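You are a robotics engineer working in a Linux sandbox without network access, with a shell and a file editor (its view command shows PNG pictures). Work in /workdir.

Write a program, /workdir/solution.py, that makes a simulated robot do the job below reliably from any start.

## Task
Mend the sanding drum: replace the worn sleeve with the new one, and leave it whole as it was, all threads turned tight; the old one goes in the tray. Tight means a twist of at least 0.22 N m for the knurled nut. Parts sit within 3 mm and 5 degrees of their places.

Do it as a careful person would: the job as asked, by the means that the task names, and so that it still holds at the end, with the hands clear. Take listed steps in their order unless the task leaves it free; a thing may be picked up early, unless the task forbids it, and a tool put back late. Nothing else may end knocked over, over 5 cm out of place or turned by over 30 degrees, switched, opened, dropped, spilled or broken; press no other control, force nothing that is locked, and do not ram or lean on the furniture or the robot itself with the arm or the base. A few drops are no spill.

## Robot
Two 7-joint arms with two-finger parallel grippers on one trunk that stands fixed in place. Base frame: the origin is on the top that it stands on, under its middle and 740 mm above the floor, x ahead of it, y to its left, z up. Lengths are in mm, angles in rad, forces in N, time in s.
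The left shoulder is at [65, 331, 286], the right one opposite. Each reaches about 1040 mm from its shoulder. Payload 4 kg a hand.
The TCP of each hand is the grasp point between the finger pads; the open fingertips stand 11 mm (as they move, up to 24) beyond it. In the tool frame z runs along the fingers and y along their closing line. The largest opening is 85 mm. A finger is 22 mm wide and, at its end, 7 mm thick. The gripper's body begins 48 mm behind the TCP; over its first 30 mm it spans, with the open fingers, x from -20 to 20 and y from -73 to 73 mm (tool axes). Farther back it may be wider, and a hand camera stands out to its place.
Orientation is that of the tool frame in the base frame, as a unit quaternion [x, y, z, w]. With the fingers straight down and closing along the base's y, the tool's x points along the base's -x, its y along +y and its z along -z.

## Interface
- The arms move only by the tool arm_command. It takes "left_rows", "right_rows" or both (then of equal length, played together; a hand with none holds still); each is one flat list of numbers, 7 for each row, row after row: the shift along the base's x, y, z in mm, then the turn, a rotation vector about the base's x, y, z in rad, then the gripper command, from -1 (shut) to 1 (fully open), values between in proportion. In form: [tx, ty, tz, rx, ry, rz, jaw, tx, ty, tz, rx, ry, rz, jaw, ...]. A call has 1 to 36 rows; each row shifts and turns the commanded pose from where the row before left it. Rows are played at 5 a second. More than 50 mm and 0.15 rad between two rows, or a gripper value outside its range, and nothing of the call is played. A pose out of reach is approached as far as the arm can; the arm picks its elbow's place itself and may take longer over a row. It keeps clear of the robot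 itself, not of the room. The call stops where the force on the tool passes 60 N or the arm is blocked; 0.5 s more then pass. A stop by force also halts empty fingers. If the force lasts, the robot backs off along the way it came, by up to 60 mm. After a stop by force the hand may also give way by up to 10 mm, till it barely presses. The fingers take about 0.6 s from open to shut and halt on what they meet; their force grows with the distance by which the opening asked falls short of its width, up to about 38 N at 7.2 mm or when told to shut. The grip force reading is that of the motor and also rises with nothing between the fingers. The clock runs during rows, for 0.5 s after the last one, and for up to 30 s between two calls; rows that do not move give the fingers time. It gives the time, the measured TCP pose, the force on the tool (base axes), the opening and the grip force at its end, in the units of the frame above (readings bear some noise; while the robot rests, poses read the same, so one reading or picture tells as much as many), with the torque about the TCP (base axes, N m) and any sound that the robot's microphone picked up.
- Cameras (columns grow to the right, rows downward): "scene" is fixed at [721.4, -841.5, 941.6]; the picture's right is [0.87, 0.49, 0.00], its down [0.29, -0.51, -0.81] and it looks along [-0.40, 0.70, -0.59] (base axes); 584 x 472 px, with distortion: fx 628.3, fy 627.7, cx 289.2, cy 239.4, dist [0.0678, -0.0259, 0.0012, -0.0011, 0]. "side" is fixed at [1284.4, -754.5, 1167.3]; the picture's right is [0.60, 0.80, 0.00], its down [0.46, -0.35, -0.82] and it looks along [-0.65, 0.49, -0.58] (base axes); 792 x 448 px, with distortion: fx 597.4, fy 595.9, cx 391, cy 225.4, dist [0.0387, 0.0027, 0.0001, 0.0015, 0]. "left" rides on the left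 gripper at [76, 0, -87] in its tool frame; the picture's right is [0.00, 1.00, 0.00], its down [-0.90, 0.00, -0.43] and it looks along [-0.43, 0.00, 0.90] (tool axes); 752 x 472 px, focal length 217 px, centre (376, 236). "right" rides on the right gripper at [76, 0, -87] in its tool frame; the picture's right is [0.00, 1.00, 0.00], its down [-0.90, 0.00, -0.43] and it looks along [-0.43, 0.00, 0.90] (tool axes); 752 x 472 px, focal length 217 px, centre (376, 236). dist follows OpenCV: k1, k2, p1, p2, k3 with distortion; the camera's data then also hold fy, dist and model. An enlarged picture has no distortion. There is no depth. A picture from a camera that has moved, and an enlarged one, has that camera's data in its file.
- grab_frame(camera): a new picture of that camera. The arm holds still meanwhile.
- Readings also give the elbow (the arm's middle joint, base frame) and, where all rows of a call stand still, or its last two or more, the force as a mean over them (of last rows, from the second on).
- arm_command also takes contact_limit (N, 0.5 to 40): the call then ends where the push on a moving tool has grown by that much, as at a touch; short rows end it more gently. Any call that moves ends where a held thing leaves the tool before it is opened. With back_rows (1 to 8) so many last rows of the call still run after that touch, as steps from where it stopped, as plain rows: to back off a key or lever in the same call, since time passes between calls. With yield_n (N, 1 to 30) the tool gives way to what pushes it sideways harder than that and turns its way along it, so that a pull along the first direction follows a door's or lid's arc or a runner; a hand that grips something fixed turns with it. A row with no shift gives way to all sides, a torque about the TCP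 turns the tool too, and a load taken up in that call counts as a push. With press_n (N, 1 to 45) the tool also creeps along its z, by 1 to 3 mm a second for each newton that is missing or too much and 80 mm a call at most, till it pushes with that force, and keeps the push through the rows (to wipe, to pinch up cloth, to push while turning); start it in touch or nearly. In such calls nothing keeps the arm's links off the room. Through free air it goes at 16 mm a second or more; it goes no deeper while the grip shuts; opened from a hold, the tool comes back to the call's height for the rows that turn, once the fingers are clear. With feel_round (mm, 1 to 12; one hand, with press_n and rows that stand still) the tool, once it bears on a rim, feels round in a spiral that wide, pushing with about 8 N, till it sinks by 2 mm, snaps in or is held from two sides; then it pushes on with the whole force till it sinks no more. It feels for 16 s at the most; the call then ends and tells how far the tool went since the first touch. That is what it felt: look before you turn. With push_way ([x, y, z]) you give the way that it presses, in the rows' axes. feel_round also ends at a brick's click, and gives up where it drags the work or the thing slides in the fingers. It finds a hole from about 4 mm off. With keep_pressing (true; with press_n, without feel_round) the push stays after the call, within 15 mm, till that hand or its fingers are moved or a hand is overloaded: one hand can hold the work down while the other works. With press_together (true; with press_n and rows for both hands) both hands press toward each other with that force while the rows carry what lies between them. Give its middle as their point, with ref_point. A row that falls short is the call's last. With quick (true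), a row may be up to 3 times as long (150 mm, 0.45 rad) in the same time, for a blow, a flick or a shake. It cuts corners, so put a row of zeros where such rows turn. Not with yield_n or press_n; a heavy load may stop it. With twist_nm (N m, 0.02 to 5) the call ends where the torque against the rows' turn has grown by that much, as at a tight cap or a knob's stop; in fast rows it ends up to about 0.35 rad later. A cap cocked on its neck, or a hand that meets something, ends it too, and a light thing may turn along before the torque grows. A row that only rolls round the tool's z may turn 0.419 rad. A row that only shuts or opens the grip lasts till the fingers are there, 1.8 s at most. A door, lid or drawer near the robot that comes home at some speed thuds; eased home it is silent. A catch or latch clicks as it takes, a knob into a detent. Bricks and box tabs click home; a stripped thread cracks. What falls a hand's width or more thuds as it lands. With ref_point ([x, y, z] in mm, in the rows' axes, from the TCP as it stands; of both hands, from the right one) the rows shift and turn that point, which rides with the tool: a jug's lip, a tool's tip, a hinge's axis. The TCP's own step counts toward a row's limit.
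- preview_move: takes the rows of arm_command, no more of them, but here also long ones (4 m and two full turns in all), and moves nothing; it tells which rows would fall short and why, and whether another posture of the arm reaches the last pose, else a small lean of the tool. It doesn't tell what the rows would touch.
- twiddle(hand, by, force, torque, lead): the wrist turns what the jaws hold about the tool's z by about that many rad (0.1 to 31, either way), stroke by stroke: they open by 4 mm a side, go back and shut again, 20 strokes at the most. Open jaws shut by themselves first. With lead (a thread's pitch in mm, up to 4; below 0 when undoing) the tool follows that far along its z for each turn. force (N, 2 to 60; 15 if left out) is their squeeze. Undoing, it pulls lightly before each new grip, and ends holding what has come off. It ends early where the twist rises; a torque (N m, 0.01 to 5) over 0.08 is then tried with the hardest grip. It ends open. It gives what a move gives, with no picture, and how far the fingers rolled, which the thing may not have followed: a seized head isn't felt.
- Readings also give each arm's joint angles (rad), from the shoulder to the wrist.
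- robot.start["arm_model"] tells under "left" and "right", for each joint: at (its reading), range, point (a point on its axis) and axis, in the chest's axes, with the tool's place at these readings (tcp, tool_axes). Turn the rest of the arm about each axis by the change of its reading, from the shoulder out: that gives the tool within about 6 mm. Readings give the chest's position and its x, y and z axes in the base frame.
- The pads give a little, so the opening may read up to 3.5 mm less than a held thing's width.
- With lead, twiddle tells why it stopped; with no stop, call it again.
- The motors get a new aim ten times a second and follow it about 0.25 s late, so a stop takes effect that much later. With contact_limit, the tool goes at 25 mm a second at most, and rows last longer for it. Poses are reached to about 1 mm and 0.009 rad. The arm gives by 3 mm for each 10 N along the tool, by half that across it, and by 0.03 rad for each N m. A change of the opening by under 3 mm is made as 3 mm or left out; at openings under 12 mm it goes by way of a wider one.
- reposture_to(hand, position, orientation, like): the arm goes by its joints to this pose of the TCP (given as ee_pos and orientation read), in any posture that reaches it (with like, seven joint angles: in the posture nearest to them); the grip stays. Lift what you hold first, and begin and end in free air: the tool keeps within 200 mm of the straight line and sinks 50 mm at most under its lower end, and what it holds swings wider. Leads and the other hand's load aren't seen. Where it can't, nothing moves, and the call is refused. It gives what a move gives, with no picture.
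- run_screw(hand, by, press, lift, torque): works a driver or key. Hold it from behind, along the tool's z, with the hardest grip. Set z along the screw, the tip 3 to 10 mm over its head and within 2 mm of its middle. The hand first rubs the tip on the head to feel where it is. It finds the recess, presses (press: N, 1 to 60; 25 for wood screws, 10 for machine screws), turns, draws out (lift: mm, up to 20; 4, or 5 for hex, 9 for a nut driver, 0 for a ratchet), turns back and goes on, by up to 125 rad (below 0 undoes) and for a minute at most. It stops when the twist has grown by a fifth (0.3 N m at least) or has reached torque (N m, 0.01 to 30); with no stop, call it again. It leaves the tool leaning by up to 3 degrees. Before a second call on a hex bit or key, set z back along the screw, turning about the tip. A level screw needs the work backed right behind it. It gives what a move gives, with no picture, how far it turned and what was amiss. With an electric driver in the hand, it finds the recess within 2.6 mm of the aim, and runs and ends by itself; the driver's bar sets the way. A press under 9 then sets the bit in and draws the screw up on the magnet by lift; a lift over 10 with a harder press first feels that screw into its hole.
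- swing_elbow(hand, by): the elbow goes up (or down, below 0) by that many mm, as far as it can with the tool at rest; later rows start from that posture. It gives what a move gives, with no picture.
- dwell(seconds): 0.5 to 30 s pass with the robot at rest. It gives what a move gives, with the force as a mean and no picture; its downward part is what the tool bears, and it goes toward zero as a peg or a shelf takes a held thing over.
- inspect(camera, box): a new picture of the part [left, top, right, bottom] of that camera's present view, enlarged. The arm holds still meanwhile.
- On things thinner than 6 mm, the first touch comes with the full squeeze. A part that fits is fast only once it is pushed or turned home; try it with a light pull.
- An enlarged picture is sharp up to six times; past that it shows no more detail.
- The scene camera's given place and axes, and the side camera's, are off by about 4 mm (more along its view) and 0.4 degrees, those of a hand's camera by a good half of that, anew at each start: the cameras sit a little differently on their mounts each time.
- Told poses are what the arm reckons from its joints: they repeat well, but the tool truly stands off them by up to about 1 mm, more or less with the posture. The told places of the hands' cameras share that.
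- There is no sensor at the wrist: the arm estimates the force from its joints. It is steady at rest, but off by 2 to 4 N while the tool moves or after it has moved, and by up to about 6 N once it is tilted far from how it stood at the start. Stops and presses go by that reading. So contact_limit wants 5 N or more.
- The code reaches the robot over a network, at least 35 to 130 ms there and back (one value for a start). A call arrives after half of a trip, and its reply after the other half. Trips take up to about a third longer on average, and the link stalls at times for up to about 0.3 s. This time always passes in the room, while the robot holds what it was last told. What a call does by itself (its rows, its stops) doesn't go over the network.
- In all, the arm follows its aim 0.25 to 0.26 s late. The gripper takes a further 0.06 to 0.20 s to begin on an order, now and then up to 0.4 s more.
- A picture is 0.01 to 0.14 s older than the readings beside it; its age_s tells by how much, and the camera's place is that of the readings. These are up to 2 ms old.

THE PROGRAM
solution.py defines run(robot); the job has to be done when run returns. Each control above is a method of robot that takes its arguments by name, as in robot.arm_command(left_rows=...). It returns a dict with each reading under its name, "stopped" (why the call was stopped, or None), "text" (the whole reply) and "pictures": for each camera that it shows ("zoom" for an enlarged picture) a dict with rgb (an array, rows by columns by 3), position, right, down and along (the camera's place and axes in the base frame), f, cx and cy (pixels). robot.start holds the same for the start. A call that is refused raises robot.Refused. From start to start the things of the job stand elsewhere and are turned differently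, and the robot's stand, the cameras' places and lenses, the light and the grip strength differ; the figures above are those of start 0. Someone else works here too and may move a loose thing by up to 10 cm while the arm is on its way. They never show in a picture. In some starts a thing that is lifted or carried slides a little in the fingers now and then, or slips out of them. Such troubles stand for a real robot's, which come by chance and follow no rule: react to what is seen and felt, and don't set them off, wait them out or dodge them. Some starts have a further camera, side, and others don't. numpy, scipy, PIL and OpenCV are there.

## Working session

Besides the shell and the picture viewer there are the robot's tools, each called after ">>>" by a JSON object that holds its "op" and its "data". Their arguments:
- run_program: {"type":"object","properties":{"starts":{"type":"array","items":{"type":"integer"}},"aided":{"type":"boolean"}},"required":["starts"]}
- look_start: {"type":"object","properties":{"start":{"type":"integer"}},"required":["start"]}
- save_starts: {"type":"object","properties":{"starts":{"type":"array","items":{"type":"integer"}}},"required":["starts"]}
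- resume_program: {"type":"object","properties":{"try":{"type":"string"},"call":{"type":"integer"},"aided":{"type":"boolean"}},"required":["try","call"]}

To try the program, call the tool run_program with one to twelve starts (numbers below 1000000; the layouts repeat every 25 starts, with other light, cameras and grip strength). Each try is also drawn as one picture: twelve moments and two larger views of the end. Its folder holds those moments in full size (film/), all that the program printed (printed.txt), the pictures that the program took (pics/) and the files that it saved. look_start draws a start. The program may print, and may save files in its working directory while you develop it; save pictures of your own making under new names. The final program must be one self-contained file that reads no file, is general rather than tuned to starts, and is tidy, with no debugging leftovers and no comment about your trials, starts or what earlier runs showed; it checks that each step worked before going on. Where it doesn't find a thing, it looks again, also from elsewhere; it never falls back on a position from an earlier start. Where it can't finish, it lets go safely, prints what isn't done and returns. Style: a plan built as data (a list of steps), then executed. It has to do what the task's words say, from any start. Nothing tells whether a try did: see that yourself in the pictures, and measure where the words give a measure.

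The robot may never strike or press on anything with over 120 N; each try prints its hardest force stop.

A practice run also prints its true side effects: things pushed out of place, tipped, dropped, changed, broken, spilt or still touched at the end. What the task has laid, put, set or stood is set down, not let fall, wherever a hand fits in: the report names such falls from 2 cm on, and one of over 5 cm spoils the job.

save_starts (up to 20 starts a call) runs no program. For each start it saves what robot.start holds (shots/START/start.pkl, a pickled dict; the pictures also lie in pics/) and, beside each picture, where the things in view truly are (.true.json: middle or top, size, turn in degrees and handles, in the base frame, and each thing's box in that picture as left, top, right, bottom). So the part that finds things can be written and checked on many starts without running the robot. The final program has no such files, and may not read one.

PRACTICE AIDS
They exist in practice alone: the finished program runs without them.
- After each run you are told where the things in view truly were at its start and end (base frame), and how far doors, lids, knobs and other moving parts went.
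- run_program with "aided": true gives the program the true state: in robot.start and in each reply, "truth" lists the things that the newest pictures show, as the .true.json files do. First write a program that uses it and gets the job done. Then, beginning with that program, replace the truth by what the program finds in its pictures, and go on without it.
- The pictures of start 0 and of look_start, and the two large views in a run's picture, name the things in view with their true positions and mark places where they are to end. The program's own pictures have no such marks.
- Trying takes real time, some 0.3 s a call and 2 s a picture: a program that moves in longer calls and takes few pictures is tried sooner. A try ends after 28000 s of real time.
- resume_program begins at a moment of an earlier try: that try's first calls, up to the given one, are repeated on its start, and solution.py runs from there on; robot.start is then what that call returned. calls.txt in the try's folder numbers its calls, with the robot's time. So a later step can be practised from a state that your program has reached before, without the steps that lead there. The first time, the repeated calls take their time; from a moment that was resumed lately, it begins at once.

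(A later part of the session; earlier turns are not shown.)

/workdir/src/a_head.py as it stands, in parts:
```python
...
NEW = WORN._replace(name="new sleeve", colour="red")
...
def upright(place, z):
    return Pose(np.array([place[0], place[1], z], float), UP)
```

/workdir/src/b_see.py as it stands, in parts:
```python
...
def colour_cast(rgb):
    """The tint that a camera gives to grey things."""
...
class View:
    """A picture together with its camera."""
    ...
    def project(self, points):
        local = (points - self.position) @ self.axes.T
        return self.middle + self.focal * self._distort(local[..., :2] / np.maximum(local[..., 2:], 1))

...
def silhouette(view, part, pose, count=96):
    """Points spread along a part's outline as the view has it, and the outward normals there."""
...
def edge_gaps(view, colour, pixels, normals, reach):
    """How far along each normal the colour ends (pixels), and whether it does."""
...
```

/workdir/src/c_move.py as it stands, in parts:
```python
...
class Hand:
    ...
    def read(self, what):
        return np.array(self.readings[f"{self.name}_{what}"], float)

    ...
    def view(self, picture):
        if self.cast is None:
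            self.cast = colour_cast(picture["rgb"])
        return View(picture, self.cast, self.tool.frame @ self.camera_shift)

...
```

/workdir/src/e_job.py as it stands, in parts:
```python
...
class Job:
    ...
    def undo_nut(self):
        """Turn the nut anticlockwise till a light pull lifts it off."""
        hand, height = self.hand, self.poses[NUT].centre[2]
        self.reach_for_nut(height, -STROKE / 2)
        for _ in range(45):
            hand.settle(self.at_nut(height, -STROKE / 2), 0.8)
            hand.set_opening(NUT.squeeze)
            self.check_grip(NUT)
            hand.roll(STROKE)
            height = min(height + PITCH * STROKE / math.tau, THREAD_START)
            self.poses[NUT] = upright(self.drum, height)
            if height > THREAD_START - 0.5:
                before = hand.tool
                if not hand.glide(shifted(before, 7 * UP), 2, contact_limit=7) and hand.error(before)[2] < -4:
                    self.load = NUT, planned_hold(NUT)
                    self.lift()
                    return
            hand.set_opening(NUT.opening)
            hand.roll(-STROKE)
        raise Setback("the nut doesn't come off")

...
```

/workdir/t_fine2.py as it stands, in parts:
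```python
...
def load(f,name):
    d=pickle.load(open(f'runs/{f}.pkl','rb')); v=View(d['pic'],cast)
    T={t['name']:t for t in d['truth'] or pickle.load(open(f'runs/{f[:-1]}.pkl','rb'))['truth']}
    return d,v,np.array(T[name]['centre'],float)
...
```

```bash
cd /workdir; cut -c1-330 runs/018_start0/log.txt | sed -n '300,405p;480,500p' | sed 's/arm_com/ac/; s/repostu/rp/; s/contact_limit/cl/; s/the force on the tool changed by as much as was asked/TOUCH/; s/  */ /g; s/{.by.*}//'
```

```text
 spot brass in 1: [ 5.13 140.25 8.5 ] [0. 0. 1.] score=0.83
 > plan_grip ring
 < plan_grip (0.6575687176886538, np.float64(0.0), np.float64(-75.00000000000003)) cpu 0.0
 > travel
 227 t=337.1 rp r p=[220.5 -40.1 204.4] yaw=-75 tilt=0.2 w=74.4 g=0.0 F=[-1.0, -0.6, -0.4] Tz=-0.22 j3=0.0 
 228 t=338.7 ac r p=[218.7 -40.3 67.2] yaw=-75 tilt=0.2 w=74.4 g=0.0 F=[-1.8, 0.1, 1.6] Tz=-0.34 j3=0.0 
 229 inspect right 
 fit ring: [220.53 -39.92 5.85] d=[ 0.53 0.08 -0.15] tilt=[-0. 0.] share=1.00
 230 t=339.7 ac r p=[221.1 -40.1 67.4] yaw=-75 tilt=0.2 w=74.4 g=0.0 F=[-2.0, -0.3, 0.4] Tz=-0.34 j3=0.0 
 231 t=342.1 ac r p=[221.5 -39.3 22.5] yaw=-75 tilt=0.2 w=74.4 g=0.1 F=[-0.5, -0.3, 1.4] Tz=-0.17 j3=0.0 {'cl': 9} 
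 232 t=343.0 ac r p=[220.5 -39.8 22.6] yaw=-75 tilt=0.0 w=74.4 g=0.0 F=[0.8, -0.7, 0.0] Tz=-0.17 j3=0.0 
 233 t=344.7 ac r p=[220.5 -39.7 22.8] yaw=-75 tilt=0.3 w=56.0 g=37.5 F=[-0.3, -1.5, 0.5] Tz=-0.14 j3=0.0 
 > measure_hold
 234 inspect right 
 fit ring: [220.24 -39.75 5.9 ] d=[-0.35 -0.06 0.1 ] tilt=[-0.18 0.39] share=0.93
 < measure_hold (array([-0.03, 0.36, 16.9 ]), array([-0.38, -0.25])) cpu 0.0
 235 t=346.3 ac r p=[219.9 -40.9 67.9] yaw=-75 tilt=0.3 w=56.0 g=37.8 F=[-1.0, 0.3, 0.4] Tz=-0.15 j3=0.0 
 > travel
 236 t=348.0 ac r p=[220.2 -40.7 232.1] yaw=-75 tilt=0.4 w=56.0 g=37.7 F=[-1.8, -0.2, -0.6] Tz=-0.11 j3=-0.0 
 237 t=349.6 rp r p=[149.1 80.5 231.7] yaw=-75 tilt=0.5 w=56.0 g=37.5 F=[-0.3, -1.1, -0.8] Tz=-0.12 j3=-0.0 
 238 t=350.5 ac r p=[149.6 81.2 202.3] yaw=-75 tilt=0.5 w=56.0 g=38.2 F=[-1.2, -0.8, 2.3] Tz=-0.22 j3=-0.0 
 > measure_hold
 239 inspect right [('guide ring', [150.0, 80.0, 185.0], 1)]
 fit ring: [149.53 81.23 185.31] d=[ 0.26 -0.06 -0.1 ] tilt=[ 0.28 -0.32] share=0.94
 < measure_hold (array([ 0.09, 0.12, 16.99]), array([-0.08, -0.41])) cpu 0.0
 240 t=351.5 ac r p=[149.4 80.8 202.2] yaw=-75 tilt=0.3 w=56.0 g=37.4 F=[-0.2, 0.3, 2.1] Tz=-0.24 j3=-0.0 
 241 t=352.3 ac r p=[149.4 80.7 189. ] yaw=-75 tilt=0.7 w=56.0 g=38.2 F=[-1.3, -0.2, -0.6] Tz=-0.12 j3=-0.0 
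 242 t=353.1 ac r p=[149.3 80.3 188.8] yaw=-75 tilt=0.3 w=56.0 g=37.5 F=[-0.7, -0.1, 0.1] Tz=-0.02 j3=-0.0 
 243 t=354.0 ac r p=[149.3 80.4 188.8] yaw=-75 tilt=0.3 w=56.0 g=37.9 F=[-0.9, -0.1, 0.2] Tz=-0.02 j3=-0.0 
 244 t=354.8 ac r p=[149.7 81.5 189.5] yaw=-75 tilt=0.8 w=56.0 g=37.7 F=[-0.9, -1.3, 0.5] Tz=-0.04 j3=-0.0 
 245 t=358.2 ac r p=[149.6 81.1 156.1] yaw=-75 tilt=0.8 w=56.0 g=37.8 F=[-2.5, -0.2, 2.3] Tz=-0.08 j3=-0.0 {'cl': 7.0} ["stopped in row 13 (right hand): TOUCH; the commanded pose now lies on the row's line, as far along as the tool got"]
 246 t=359.4 ac r p=[149.6 81. 156. ] yaw=-75 tilt=0.8 w=74.0 g=0.0 F=[-2.6, -0.3, 1.4] Tz=-0.08 j3=-0.0 
 247 t=360.7 ac r p=[149.9 81.3 205.2] yaw=-75 tilt=0.8 w=74.0 g=0.1 F=[-1.3, -1.7, 1.7] Tz=-0.25 j3=-0.0 
 248 inspect right [('guide ring', [150.0, 80.0, 139.0], 0)]
 fit ring: [149.36 80.96 138.77] d=[ 0.07 0.22 -0.23] tilt=[-0. 0.] share=1.00
## Done: put the ring back.
 249 grab_frame right 
 spot yellow in 1: None None score=0.00
 spot tan in 1: None None score=0.00
 > plan_grip nut
 < plan_grip (np.float64(0.4315115036150157), np.float64(0.0), np.float64(-45.00000000000002)) cpu 0.0
 250 t=362.1 ac r p=[149.7 81.3 204.7] yaw=-75 tilt=0.8 w=50.0 g=0.0 F=[-1.1, -1.8, 1.9] Tz=-0.26 j3=-0.0 
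 > travel
 251 t=363.4 rp r p=[ 76.9 110.5 204.6] yaw=-60 tilt=0.5 w=50.0 g=0.2 F=[0.0, -0.5, 0.4] Tz=-0.11 j3=0.0 
 252 t=364.6 rp r p=[ 4.8 140.2 204.2] yaw=-45 tilt=0.1 w=50.0 g=0.2 F=[-1.8, -0.7, 1.2] Tz=-0.27 j3=-0.0 
 253 t=366.2 ac r p=[ 5.5 140.4 70.9] yaw=-45 tilt=0.2 w=50.0 g=0.1 F=[-1.6, -0.6, 1.7] Tz=-0.1 j3=0.0 
 254 inspect right 
 fit nut: [ 0.86 140.39 8.6 ] d=[-4.27 0.15 0.1 ] tilt=[ 0. -0.] share=0.99
 255 t=367.2 ac r p=[ 0.9 140. 71.5] yaw=-45 tilt=0.4 w=50.0 g=0.1 F=[0.2, 0.4, 1.3] Tz=0.0 j3=0.0 
 256 t=368.1 ac r p=[ 1.2 140.3 71.7] yaw=-45 tilt=0.3 w=50.0 g=0.0 F=[1.0, 0.4, 0.1] Tz=-0.04 j3=0.0 
 257 t=370.7 ac r p=[ 1.1 140.5 25. ] yaw=-45 tilt=0.3 w=50.0 g=0.1 F=[-1.3, 0.6, 0.8] Tz=-0.12 j3=0.0 {'cl': 9} 
 258 t=371.6 ac r p=[ 1.1 140.4 26. ] yaw=-45 tilt=0.3 w=50.0 g=0.1 F=[-2.0, 0.8, 1.5] Tz=-0.13 j3=0.0 
 259 t=373.1 ac r p=[ 0.4 140.6 25.9] yaw=-45 tilt=0.3 w=34.8 g=37.6 F=[-1.8, -0.6, 2.0] Tz=-0.21 j3=0.0 
 > measure_hold
 260 inspect right [('knurled nut', [1.0, 140.0, 9.0], 1)]
 fit nut: [ -0.13 141.47 7.43] d=[-0.61 0.87 -0.97] tilt=[ 2.33 -0.76] share=0.91
 fit nut's bore: [ 0.08 141.22 8.04] d=[ 0.21 -0.25 0.61] tilt=[ 1.46 -0.15] share=1.00
 < measure_hold (array([-0.72, -0.16, 17.86]), array([ 1.31, -1.12])) cpu 0.0
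 261 t=374.7 ac r p=[ 0.9 140.4 71.6] yaw=-45 tilt=0.3 w=34.8 g=37.8 F=[-1.7, 0.8, -0.5] Tz=-0.12 j3=0.0 
 > travel
 262 t=376.2 ac r p=[ 1.4 140.1 226.7] yaw=-45 tilt=0.2 w=34.8 g=37.6 F=[-0.3, 1.6, -0.5] Tz=-0.12 j3=0.0 
 263 t=377.4 rp r p=[ 75.2 110.1 226.6] yaw=-45 tilt=0.8 w=34.8 g=37.3 F=[-1.7, 0.4, -1.0] Tz=-0.14 j3=-0.0 
 264 t=378.7 rp r p=[149.1 79.6 227.1] yaw=-45 tilt=1.4 w=34.8 g=38.5 F=[-1.8, -1.0, 1.7] Tz=-0.05 j3=0.0 
 > measure_hold
 265 inspect right [('knurled nut', [150.0, 79.0, 210.0], 1)]
 fit nut: [148.88 80.81 208.18] d=[-0.27 0.62 -1.06] tilt=[ 0.76 -0.82] share=0.96
 fit nut's bore: [149.2 80.48 209.1 ] d=[ 0.32 -0.33 0.93] tilt=[ 0.38 -0.57] share=0.92
 < measure_hold (array([-0.9 , -0.4 , 17.99]), array([ 1.76, -0.82])) cpu 0.0
 266 t=379.7 ac r p=[149. 80.3 226.6] yaw=-45 tilt=2.1 w=34.8 g=37.2 F=[-2.2, 0.9, -0.1] Tz=-0.09 j3=0.0 
 267 t=380.7 ac r p=[149.5 80.3 192.4] yaw=-45 tilt=1.8 w=34.8 g=37.7 F=[-0.3, 0.2, -0.3] Tz=0.1 j3=-0.0 
 268 t=381.6 ac r p=[148.7 80.1 193.3] yaw=-45 tilt=2.3 w=34.8 g=37.9 F=[-0.5, 0.0, -1.5] Tz=0.07 j3=-0.0 
 269 t=382.4 ac r p=[149.4 80.5 192. ] yaw=-45 tilt=1.8 w=34.8 g=37.4 F=[-2.2, -0.9, -2.0] Tz=0.09 j3=-0.0 
 270 t=383.2 ac r p=[149. 79.9 192.8] yaw=-45 tilt=1.8 w=34.8 g=38.0 F=[-2.7, -0.8, -1.9] Tz=0.07 j3=-0.0 
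 271 t=385.0 ac r p=[149. 80.8 181.2] yaw=-45 tilt=1.8 w=34.8 g=37.3 F=[-0.9, 1.4, 1.9] Tz=-0.07 j3=-0.0 {'cl': 7.0} ["stopped in row 5 (right hand): TOUCH; the commanded pose now lies on the row's line, as far along as the tool got"]
 272 t=386.0 ac r p=[148.5 79.6 181.2] yaw=-45 tilt=2.1 w=50.0 g=0.0 F=[-0.4, -0.8, 1.2] Tz=-0.14 j3=-0.0 
 273 t=387.3 ac r p=[149. 79.6 226.4] yaw=-45 tilt=2.1 w=50.0 g=0.1 F=[-1.1, -1.0, -0.9] Tz=-0.14 j3=-0.0 
 274 inspect right [('knurled nut', [150.0, 80.0, 164.0], 0)]
 fit nut: [149.57 80.19 164.84] d=[ 0.28 -0.56 0.84] tilt=[ 0. -0.] share=1.00
## Done: put the nut back.
 > travel
 275 t=390.9 rp r p=[148.8 80.4 226.2] yaw=6 tilt=1.2 w=50.0 g=0.0 F=[-1.5, -0.6, -0.2] Tz=-0.01 j3=-0.0 
 276 t=394.3 rp r p=[149.1 80.7 226. ] yaw=57 tilt=0.0 w=50.0 g=0.1 F=[0.2, 0.6, 1.1] Tz=-0.13 j3=-0.0 
 277 t=395.2 ac r p=[148.9 80.8 210.3] yaw=57 tilt=0.1 w=50.0 g=0.0 F=[-1.7, -2.3, 0.1] Tz=-0.09 j3=-0.0 
 278 t=397.0 ac r p=[149.5 80.7 181. ] yaw=57 tilt=0.1 w=50.0 g=0.0 F=[0.4, -0.3, 0.6] Tz=-0.18 j3=-0.0 {'cl': 9} 
 279 inspect right 
 fit nut: [149.3 80.83 164.04] d=[0. 0.08 0.04] tilt=[0. 0.] share=0.91
 280 t=405.5 twiddle r p=[150. 79.8 180.9] yaw=-57 tilt=0.2 w=54.0 g=0.1 F=[-1.4, 0.8, 0.5] Tz=-0.03 j3=0.3  ['fingers rolled: 2.007', 'strokes: 2']
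 281 t=406.9 ac r p=[150. 79.8 180.8] yaw=-57 tilt=0.2 w=50.0 g=0.1 F=[-1.5, 0.7, 0.5] Tz=-0.04 j3=0.3 
 282 t=408.9 ac r p=[150. 80. 181.7] yaw=57 tilt=0.4 w=50.0 g=0.1 F=[0.4, -1.0, 1.7] Tz=-0.11 j3=-1.2 
 283 t=409.8 ac r p=[149.4 80.9 180.3] yaw=57 tilt=0.3 w=50.0 g=0.0 F=[-0.8, -1.0, 1.5] Tz=-0.03 j3=-1.2 
 284 t=417.8 twiddle r p=[149.8 80.2 180.4] yaw=-58 tilt=0.1 w=53.2 g=0.1 F=[-0.7, -0.3, -0.5] Tz=-0.1 j3=-0.3  ['fingers rolled: 2.007', 'strokes: 2']
 285 t=419.2 ac r p=[149.8 80.2 180.4] yaw=-58 tilt=0.1 w=50.0 g=0.2 F=[-0.5, -0.3, -0.7] Tz=-0.1 j3=-0.3 
 286 t=421.3 ac r p=[149.8 80.1 180.3] yaw=58 tilt=0.3 w=50.0 g=0.1 F=[-1.4, -1.5, -0.4] Tz=-0.14 j3=-1.4 
 287 t=422.1 ac r p=[148.9 80.5 180. ] yaw=57 tilt=0.5 w=50.0 g=0.1 F=[-2.1, -1.8, -1.2] Tz=-0.13 j3=-1.4 
 288 t=423.0 ac r p=[148.7 80.6 181.1] yaw=57 tilt=0.4 w=50.0 g=0.1 F=[-1.4, -1.8, -0.3] Tz=-0.13 j3=-1.4 
 289 t=423.8 ac r p=[149.9 81.1 179.9] yaw=57 tilt=0.3 w=50.0 g=0.0 F=[-2.1, -1.6, 0.9] Tz=-0.12 j3=-1.4 
 290 t=424.6 ac r p=[149. 80.2 180. ] yaw=57 tilt=0.3 w=50.0 g=0.1 F=[-0.6, -1.1, 1.6] Tz=-0.09 j3=-1.4 
 291 t=432.7 twiddle r p=[149.5 80.6 180.1] yaw=-57 tilt=0.1 w=52.4 g=0.0 F=[-0.4, -0.8, -0.3] Tz=-0.12 j3=-0.5  ['fingers rolled: 2.007', 'strokes: 2']
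 292 t=433.5 ac r p=[149.5 80.6 180. ] yaw=-57 tilt=0.1 w=49.2 g=0.0 F=[-0.4, -1.1, -0.1] Tz=-0.1 j3=-0.5 
 293 t=435.7 ac r p=[149.9 80.9 180.1] yaw=57 tilt=0.3 w=49.2 g=0.0 F=[-2.1, -1.6, 0.4] Tz=-0.09 j3=-1.5 
 294 inspect right [('knurled nut', [150.0, 80.0, 162.0], 0)]
 fit nut: [149.32 80.82 162.46] d=[0.03 0.07 0.09] tilt=[0. 0.] share=0.91
 295 t=444.0 twiddle r p=[149.6 80.7 179.3] yaw=-57 tilt=0.5 w=54.0 g=0.0 F=[-1.4, -0.8, 0.0] Tz=-0.28 j3=-0.4  ['fingers rolled: 2.007', 'strokes: 2']
 296 t=445.3 ac r p=[149.6 80.6 179.3] yaw=-57 tilt=0.5 w=50.0 g=0.1 F=[-1.5, -0.4, 0.1] Tz=-0.27 j3=-0.4 
 297 t=447.5 ac r p=[150.2 79.7 179.4] yaw=58 tilt=0.6 w=50.0 g=0.0 F=[0.3, -0.1, 0.3] Tz=-0.18 j3=-1.5 
 298 t=448.3 ac r p=[149.4 80.9 179.7] yaw=57 tilt=0.5 w=50.0 g=0.0 F=[-0.6, -1.1, 1.6] Tz=-0.1 j3=-1.5 
 369 t=621.8 ac r p=[149.7 80. 171.5] yaw=57 tilt=0.1 w=50.0 g=0.1 F=[-0.3, -2.2, 0.7] Tz=-0.19 j3=-1.4 
 370 t=622.6 ac r p=[149. 81. 171.6] yaw=57 tilt=0.1 w=50.0 g=0.1 F=[-0.8, -1.6, 1.4] Tz=-0.2 j3=-1.4 
 371 t=631.1 twiddle r p=[149.4 80. 171.5] yaw=-58 tilt=0.5 w=54.0 g=0.0 F=[-1.6, -0.4, -0.3] Tz=-0.32 j3=-0.4  ['fingers rolled: 2.007', 'strokes: 2']
 372 t=632.0 ac r p=[149.4 80. 171.4] yaw=-57 tilt=0.5 w=50.0 g=0.0 F=[-1.0, -0.4, -0.8] Tz=-0.35 j3=-0.4 
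 373 t=634.2 ac r p=[149.9 79.9 171.7] yaw=58 tilt=0.6 w=49.6 g=0.1 F=[-0.3, -1.0, 0.7] Tz=-0.18 j3=-1.4 
 374 t=635.0 ac r p=[148.9 80.8 171.4] yaw=57 tilt=0.2 w=50.0 g=0.0 F=[-1.2, -0.8, 1.7] Tz=-0.18 j3=-1.4 
 375 inspect right [('knurled nut', [150.0, 80.0, 154.0], 0)]
 fit nut: [149.2 80.86 154.3 ] d=[-0.09 0.11 0.49] tilt=[0. 0.] share=0.92
 376 t=643.2 twiddle r p=[149.6 80.1 170.9] yaw=-58 tilt=0.0 w=53.2 g=0.0 F=[0.2, -2.1, 1.0] Tz=-0.08 j3=-0.4  ['fingers rolled: 2.007', 'strokes: 2']
 377 t=644.5 ac r p=[149.6 80.1 170.8] yaw=-58 tilt=0.0 w=50.0 g=0.0 F=[0.2, -2.3, 1.0] Tz=-0.07 j3=-0.4 
 378 t=646.7 ac r p=[149.8 79.6 171.4] yaw=57 tilt=0.1 w=50.0 g=0.0 F=[0.0, -0.9, -1.0] Tz=-0.16 j3=-1.4 
 379 t=647.6 ac r p=[148.9 81.3 171.3] yaw=57 tilt=0.1 w=50.0 g=0.1 F=[-0.4, -1.2, -0.4] Tz=-0.16 j3=-1.4 
 380 t=659.6 twiddle r p=[150.1 80.4 170.8] yaw=51 tilt=0.3 w=53.2 g=0.0 F=[-2.3, -1.2, 0.3] Tz=-0.15 j3=-1.3  ['fingers rolled: 0.017', 'strokes: 2', 'stopped: the twist at the wrist rose to the torque asked for']
 381 t=660.9 ac r p=[150. 80.4 170.7] yaw=51 tilt=0.3 w=50.0 g=0.2 F=[-2.1, -1.4, 0.2] Tz=-0.15 j3=-1.3 
 382 inspect right [('knurled nut', [150.0, 80.0, 153.0], 0)]
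 fit nut: [149.31 80.82 153.49] d=[ 0.01 0.08 -0.21] tilt=[0. 0.] share=0.91
## Done: tighten the nut.
 383 t=662.9 ac r p=[149.9 80.2 300.7] yaw=51 tilt=0.3 w=50.0 g=0.2 F=[-2.4, 1.0, -0.1] Tz=-0.1 j3=-1.5 
## Done: clear the hand away.
## drum [149.29 80.75 0. ] yaw 0.0 cam [ 1.59 -0.76 -3.62] calls 383 clock 662.9 real 947
```

```bash
cd /workdir; ls runs/018_start0/pics | sed -n '1,60p' | tr '\n' ' '; cat > dv.py <<'E'
import glob,json,pickle,time,sys,os
exec(''.join(open(f).read() for f in sorted(glob.glob('/workdir/src/[a-e]_*.py'))))
np.set_printoptions(precision=2,suppress=True,linewidth=200)
def getview(run,n):
    d=pickle.load(open(f'/workdir/runs/{run}/p{n:03d}.pkl','rb'))
    f=sorted(glob.glob(f'/workdir/runs/{run}/pics/{n:03d}_*.png'))[0]
    pic=dict(d['pic'],rgb=cv2.imread(f)[...,::-1].copy())
    hand=f.endswith(('zoom.png','left.png','right.png'))
    cast=d['cast'] if d['cast'] is not None and hand else colour_cast(pic['rgb'])
    return View(pic,cast,d['tool'][1]@d['shift'] if hand else 0),pic,d
def draw(pic,view,items,name,k=2):
    im=cv2.resize(pic['rgb'][...,::-1],None,fx=k,fy=k,interpolation=cv2.INTER_CUBIC)
    for part,pose in items:
        pts,n=silhouette(view,part,pose); px=view.project(pts)
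        g,f=edge_gaps(view,part.colour,px,n,8)
        for p,nn,gg,ff in zip(px,n,g,f):
            cv2.circle(im,tuple(np.round(((p+.5)*k-.5)*8).astype(int)),12,(0,255,0),-1,cv2.LINE_AA,3)
            if ff: cv2.circle(im,tuple(np.round(((p+nn*gg+.5)*k-.5)*8).astype(int)),10,(0,255,255),-1,cv2.LINE_AA,3)
    cv2.imwrite(name,im)
E
cat > t1.py <<'E'
exec(open('dv.py').read())
v,pic,d=getview('018_start0',208)
pose=upright((171.2,238.5),37)
draw(pic,v,[(NEW,pose)],'v/a.png')
E
python t1.py
```

```text
000_left.json 000_left.png 000_right.json 000_right.png 000_scene.json 000_scene.png 000_side.json 000_side.png 006_right.json 006_right.png 009_right.json 009_right.png 012_right.json 012_right.png 018_zoom.json 018_zoom.png 021_zoom.json 021_zoom.png 023_zoom.json 023_zoom.png 178_zoom.json 178_zoom.png 183_right.json 183_right.png 189_zoom.json 189_zoom.png 192_zoom.json 192_zoom.png 197_zoom.json 197_zoom.png 203_right.json 203_right.png 206_zoom.json 206_zoom.png 218_zoom.json 218_zoom.png 225_zoom.json 225_zoom.png 230_right.json 230_right.png 237_zoom.json 237_zoom.png 243_zoom.json 243_zoom.png 250_zoom.json 250_zoom.png 262_zoom.json 262_zoom.png 263_right.json 263_right.png 266_zoom.json 266_zoom.png 271_zoom.json 271_zoom.png 277_zoom.json 277_zoom.png 286_zoom.json 286_zoom.png 287_right.json 287_right.png Traceback (most recent call last):
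  File "/workdir/t1.py", line 2, in <module>
    v,pic,d=getview('018_start0',208)
            ~~~~~~~^^^^^^^^^^^^^^^^^^
  File "<string>", line 6, in getview
IndexError: list index out of range
```

View /workdir/v/a.png

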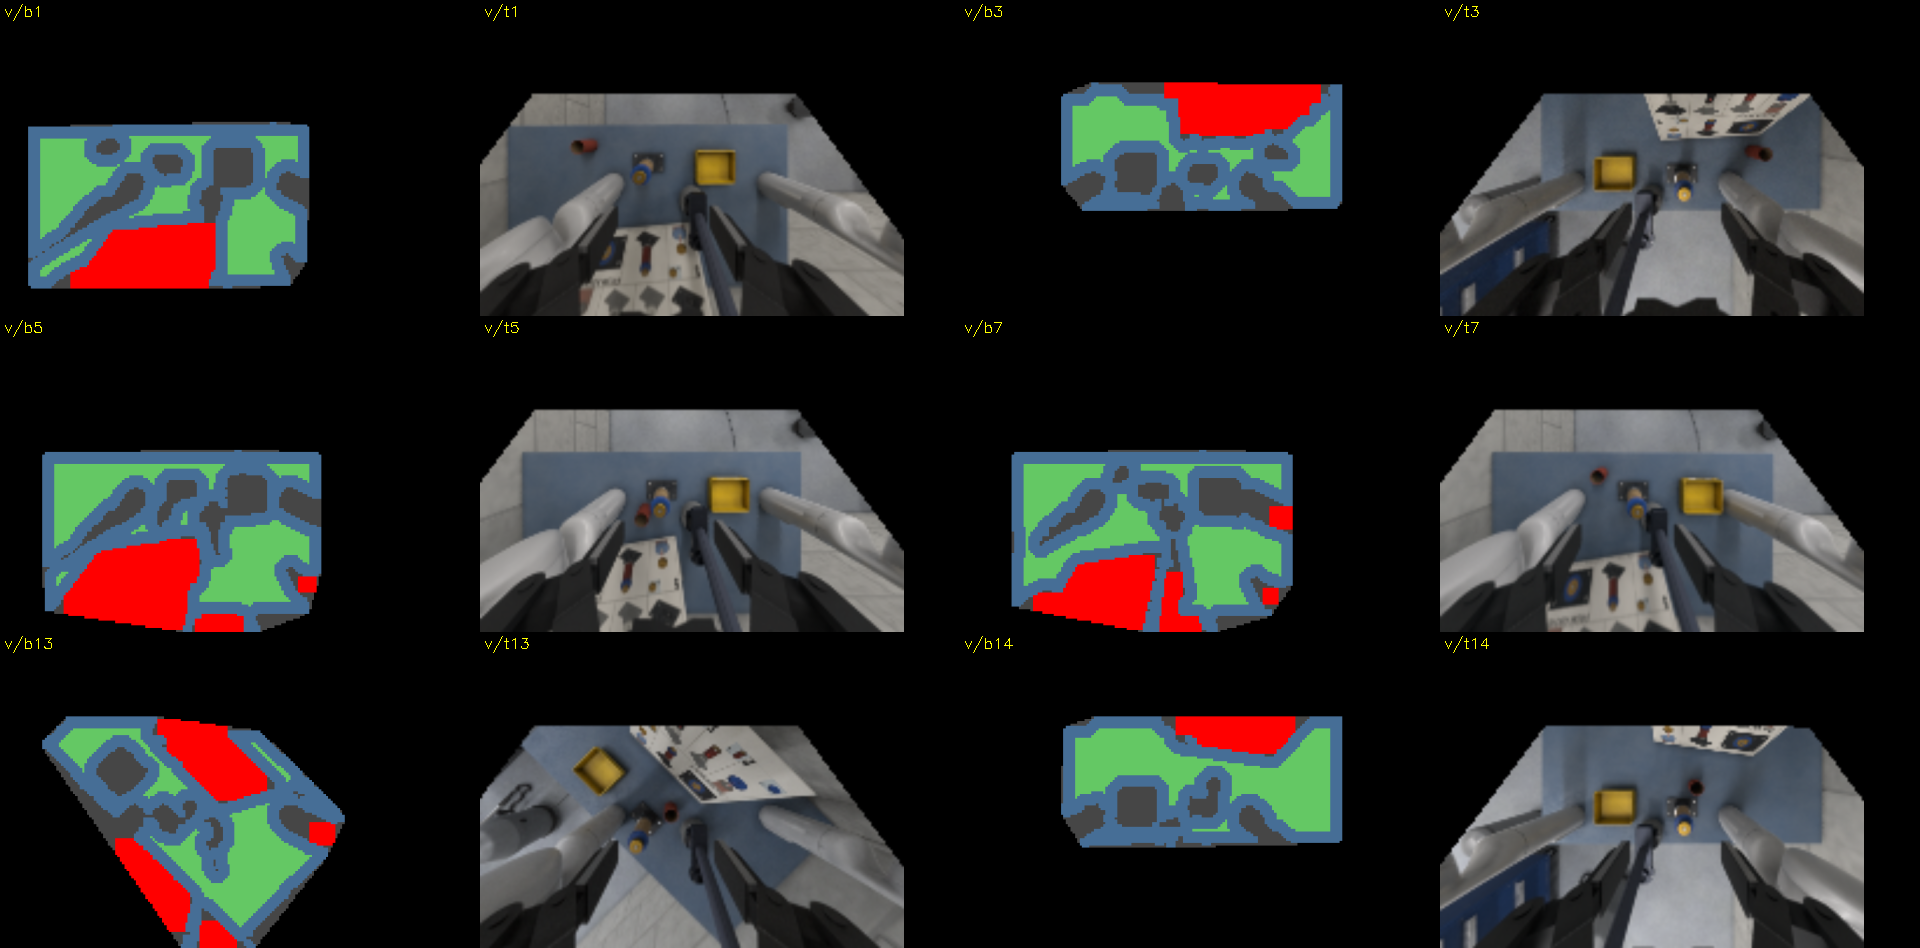

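```bash
cd /workdir; python - <<'E'
s=open('dv.py').read()
s=s.replace("""    f=sorted(glob.glob(f'/workdir/runs/{run}/pics/{n:03d}_*.png'))[0]
""","""    f=picfile(run,n)
""").replace("def getview","""def picfile(run,n):
    ns=[int(x[-7:-4]) for x in sorted(glob.glob(f'/workdir/runs/{run}/p[0-9]*.pkl'))]
    fs=[x for x in sorted(glob.glob(f'/workdir/runs/{run}/pics/*.png'),key=lambda x:int(x.split('/')[-1].split('_')[0])) if '/000_' not in x]
    return fs[len(fs)-len(ns)+ns.index(n)]
def getview""")
open('dv.py','w').write(s)
E
python t1.py
```

```text
(no output)
```

View /workdir/v/a.png

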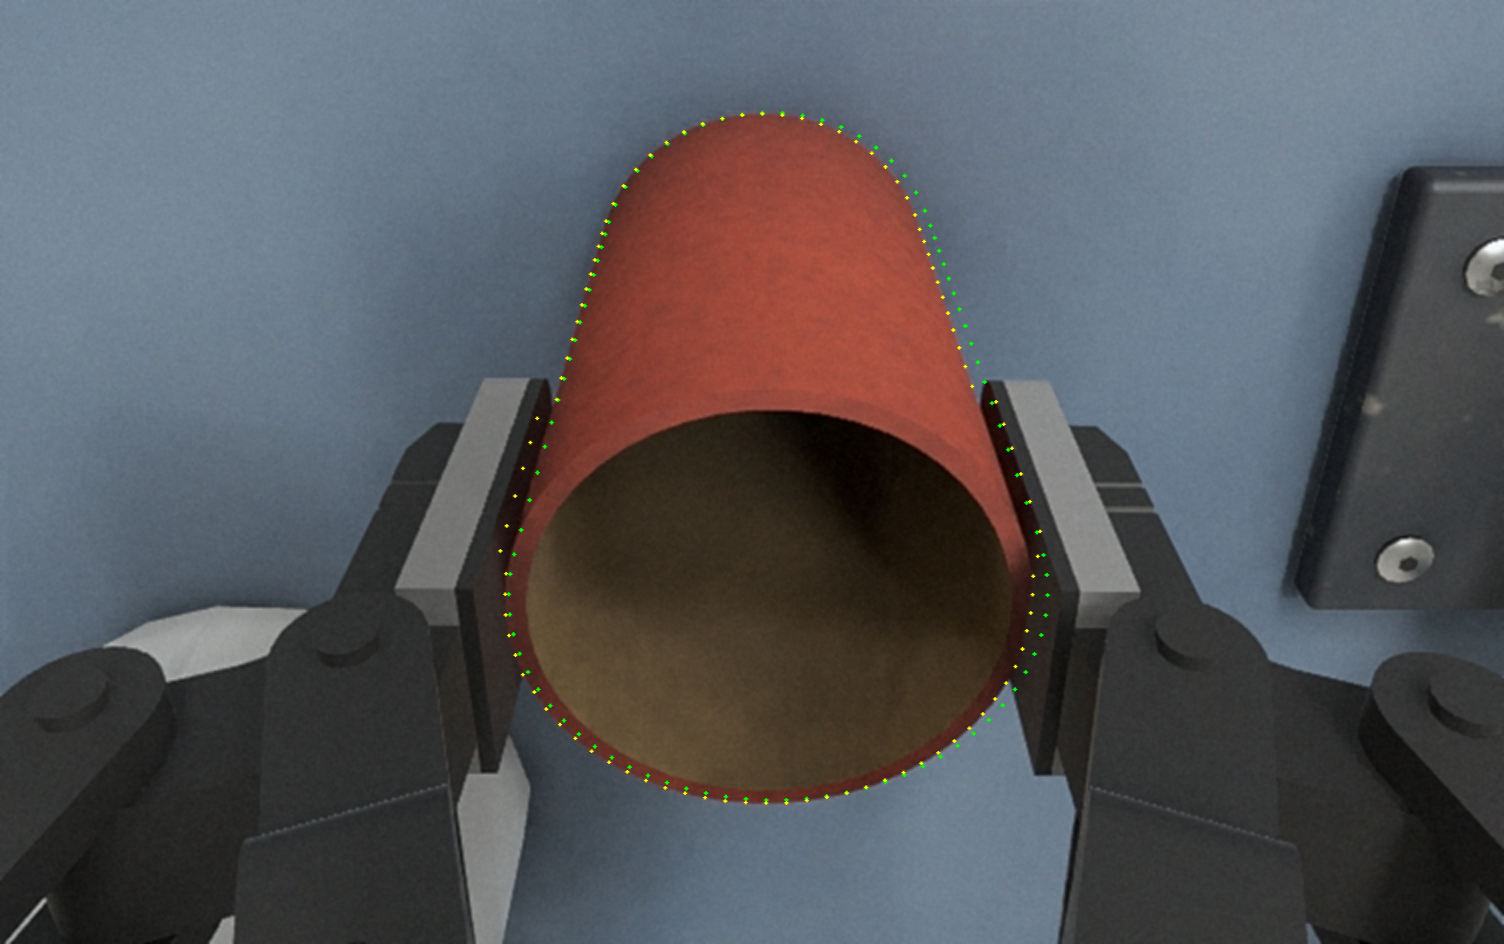

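```bash
cd /workdir && ls && wc -l src/*.py && cat build.sh && cat src/a_head.py
```

```text
__pycache__
build.sh
dv.py
e1.py
geo.py
m0.py
mont.py
pics
runs
sheet.py
shots
solution.py
src
start0
stats.py
t1.py
t_bench.py
t_coarse.py
t_fine.py
t_fine2.py
tab.py
v
xlib.py
   84 src/a_head.py
  245 src/b_see.py
  178 src/c_move.py
   89 src/d_room.py
  464 src/e_job.py
   77 src/z_dev.py
 1137 total
#!/bin/sh
cd /workdir
cat src/[a-e]_*.py > solution.py
[ "$1" = final ] || cat src/z_dev.py >> solution.py
python -m py_compile solution.py && wc -l solution.py
"""Replace the worn sleeve of a sanding drum.

One hand does the work while the other arm stands upright out of its way.
Things are found by their colour in wide pictures and measured by fitting
their outline in enlarged ones.  Units are mm, rad and N, in the base frame.
"""
import math
from collections import namedtuple

import cv2
import numpy as np
from scipy.optimize import minimize
from scipy.spatial.transform import Rotation

UP = np.array([0.0, 0.0, 1.0])

# A round part.  profile: (radius, height above its middle) of the rims that make its outline;
# seat: the height of its middle on the drum; grip: from its middle up to the TCP;
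# opening and squeeze: the openings asked for to go round it and to hold it.
Part = namedtuple("Part", "name colour radius height profile seat grip opening squeeze")
NUT = Part("nut", "brass", 18, 17, ((17.7, 7.6), (17.1, 8.5)), 153.5, 17.5, 50, 0)
NUT_BORE = NUT._replace(name="nut's bore", profile=((6.33, 8.5),))
RING = Part("ring", "blue", 29, 12, ((29, -6), (29, 5), (28, 6)), 139, 17, 74, 0)
WORN = Part("worn sleeve", "tan", 26, 74, ((25.6, -37), (25.6, 37)), 95, 29, 74, 45)
NEW = WORN._replace(name="new sleeve", colour="red")

CORE_TOP = 133.0
STUD_TOP = 163.0
THREAD_START = 164.0  # the nut's middle where its thread first takes
PITCH = 1.75
TIGHT = 0.42  # N m: well over the 0.22 asked for, to cover the error of the arm's estimate

TRAY_SIZE = np.array([150.0, 130.0, 40.0])
TRAY_FLOOR = 4.0

# Bounds of hue (degrees) and saturation, once a camera's colour cast is taken out.
COLOURS = {
    "blue": ((208, 240), (0.45, 1.1)),
    "brass": ((30, 62), (0.33, 1.1)),
    "yellow": ((38, 58), (0.50, 1.1)),
    "red": ((-10, 19), (0.38, 1.1)),
    "tan": ((21, 42), (0.22, 0.60)),
}

Pose = namedtuple("Pose", "centre axis")  # of a thing, in the base frame or in the tool's
Tool = namedtuple("Tool", "point frame")  # the TCP, and the tool's axes as columns


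class Setback(Exception):
    """Something didn't work; a fresh look and another attempt may mend it."""


def unit(vector):
    return np.asarray(vector, float) / np.linalg.norm(vector)


def heading(angle):
    return np.array([math.cos(angle), math.sin(angle), 0.0])


def wrap(angle):
    return (angle + math.pi) % math.tau - math.pi


def turn(rotation_vector):
    return Rotation.from_rotvec(rotation_vector).as_matrix()


def angle_between(a, b):
    return math.acos(np.clip(unit(a) @ unit(b), -1, 1))


def align(a, b):
    """The least rotation that takes the direction a to b."""
    normal = np.cross(a, b)
    return turn(normal / max(np.linalg.norm(normal), 1e-9) * angle_between(a, b))


def flat_distance(a, b):
    return math.hypot(a[0] - b[0], a[1] - b[1])


def upright(place, z):
    return Pose(np.array([place[0], place[1], z], float), UP)
```

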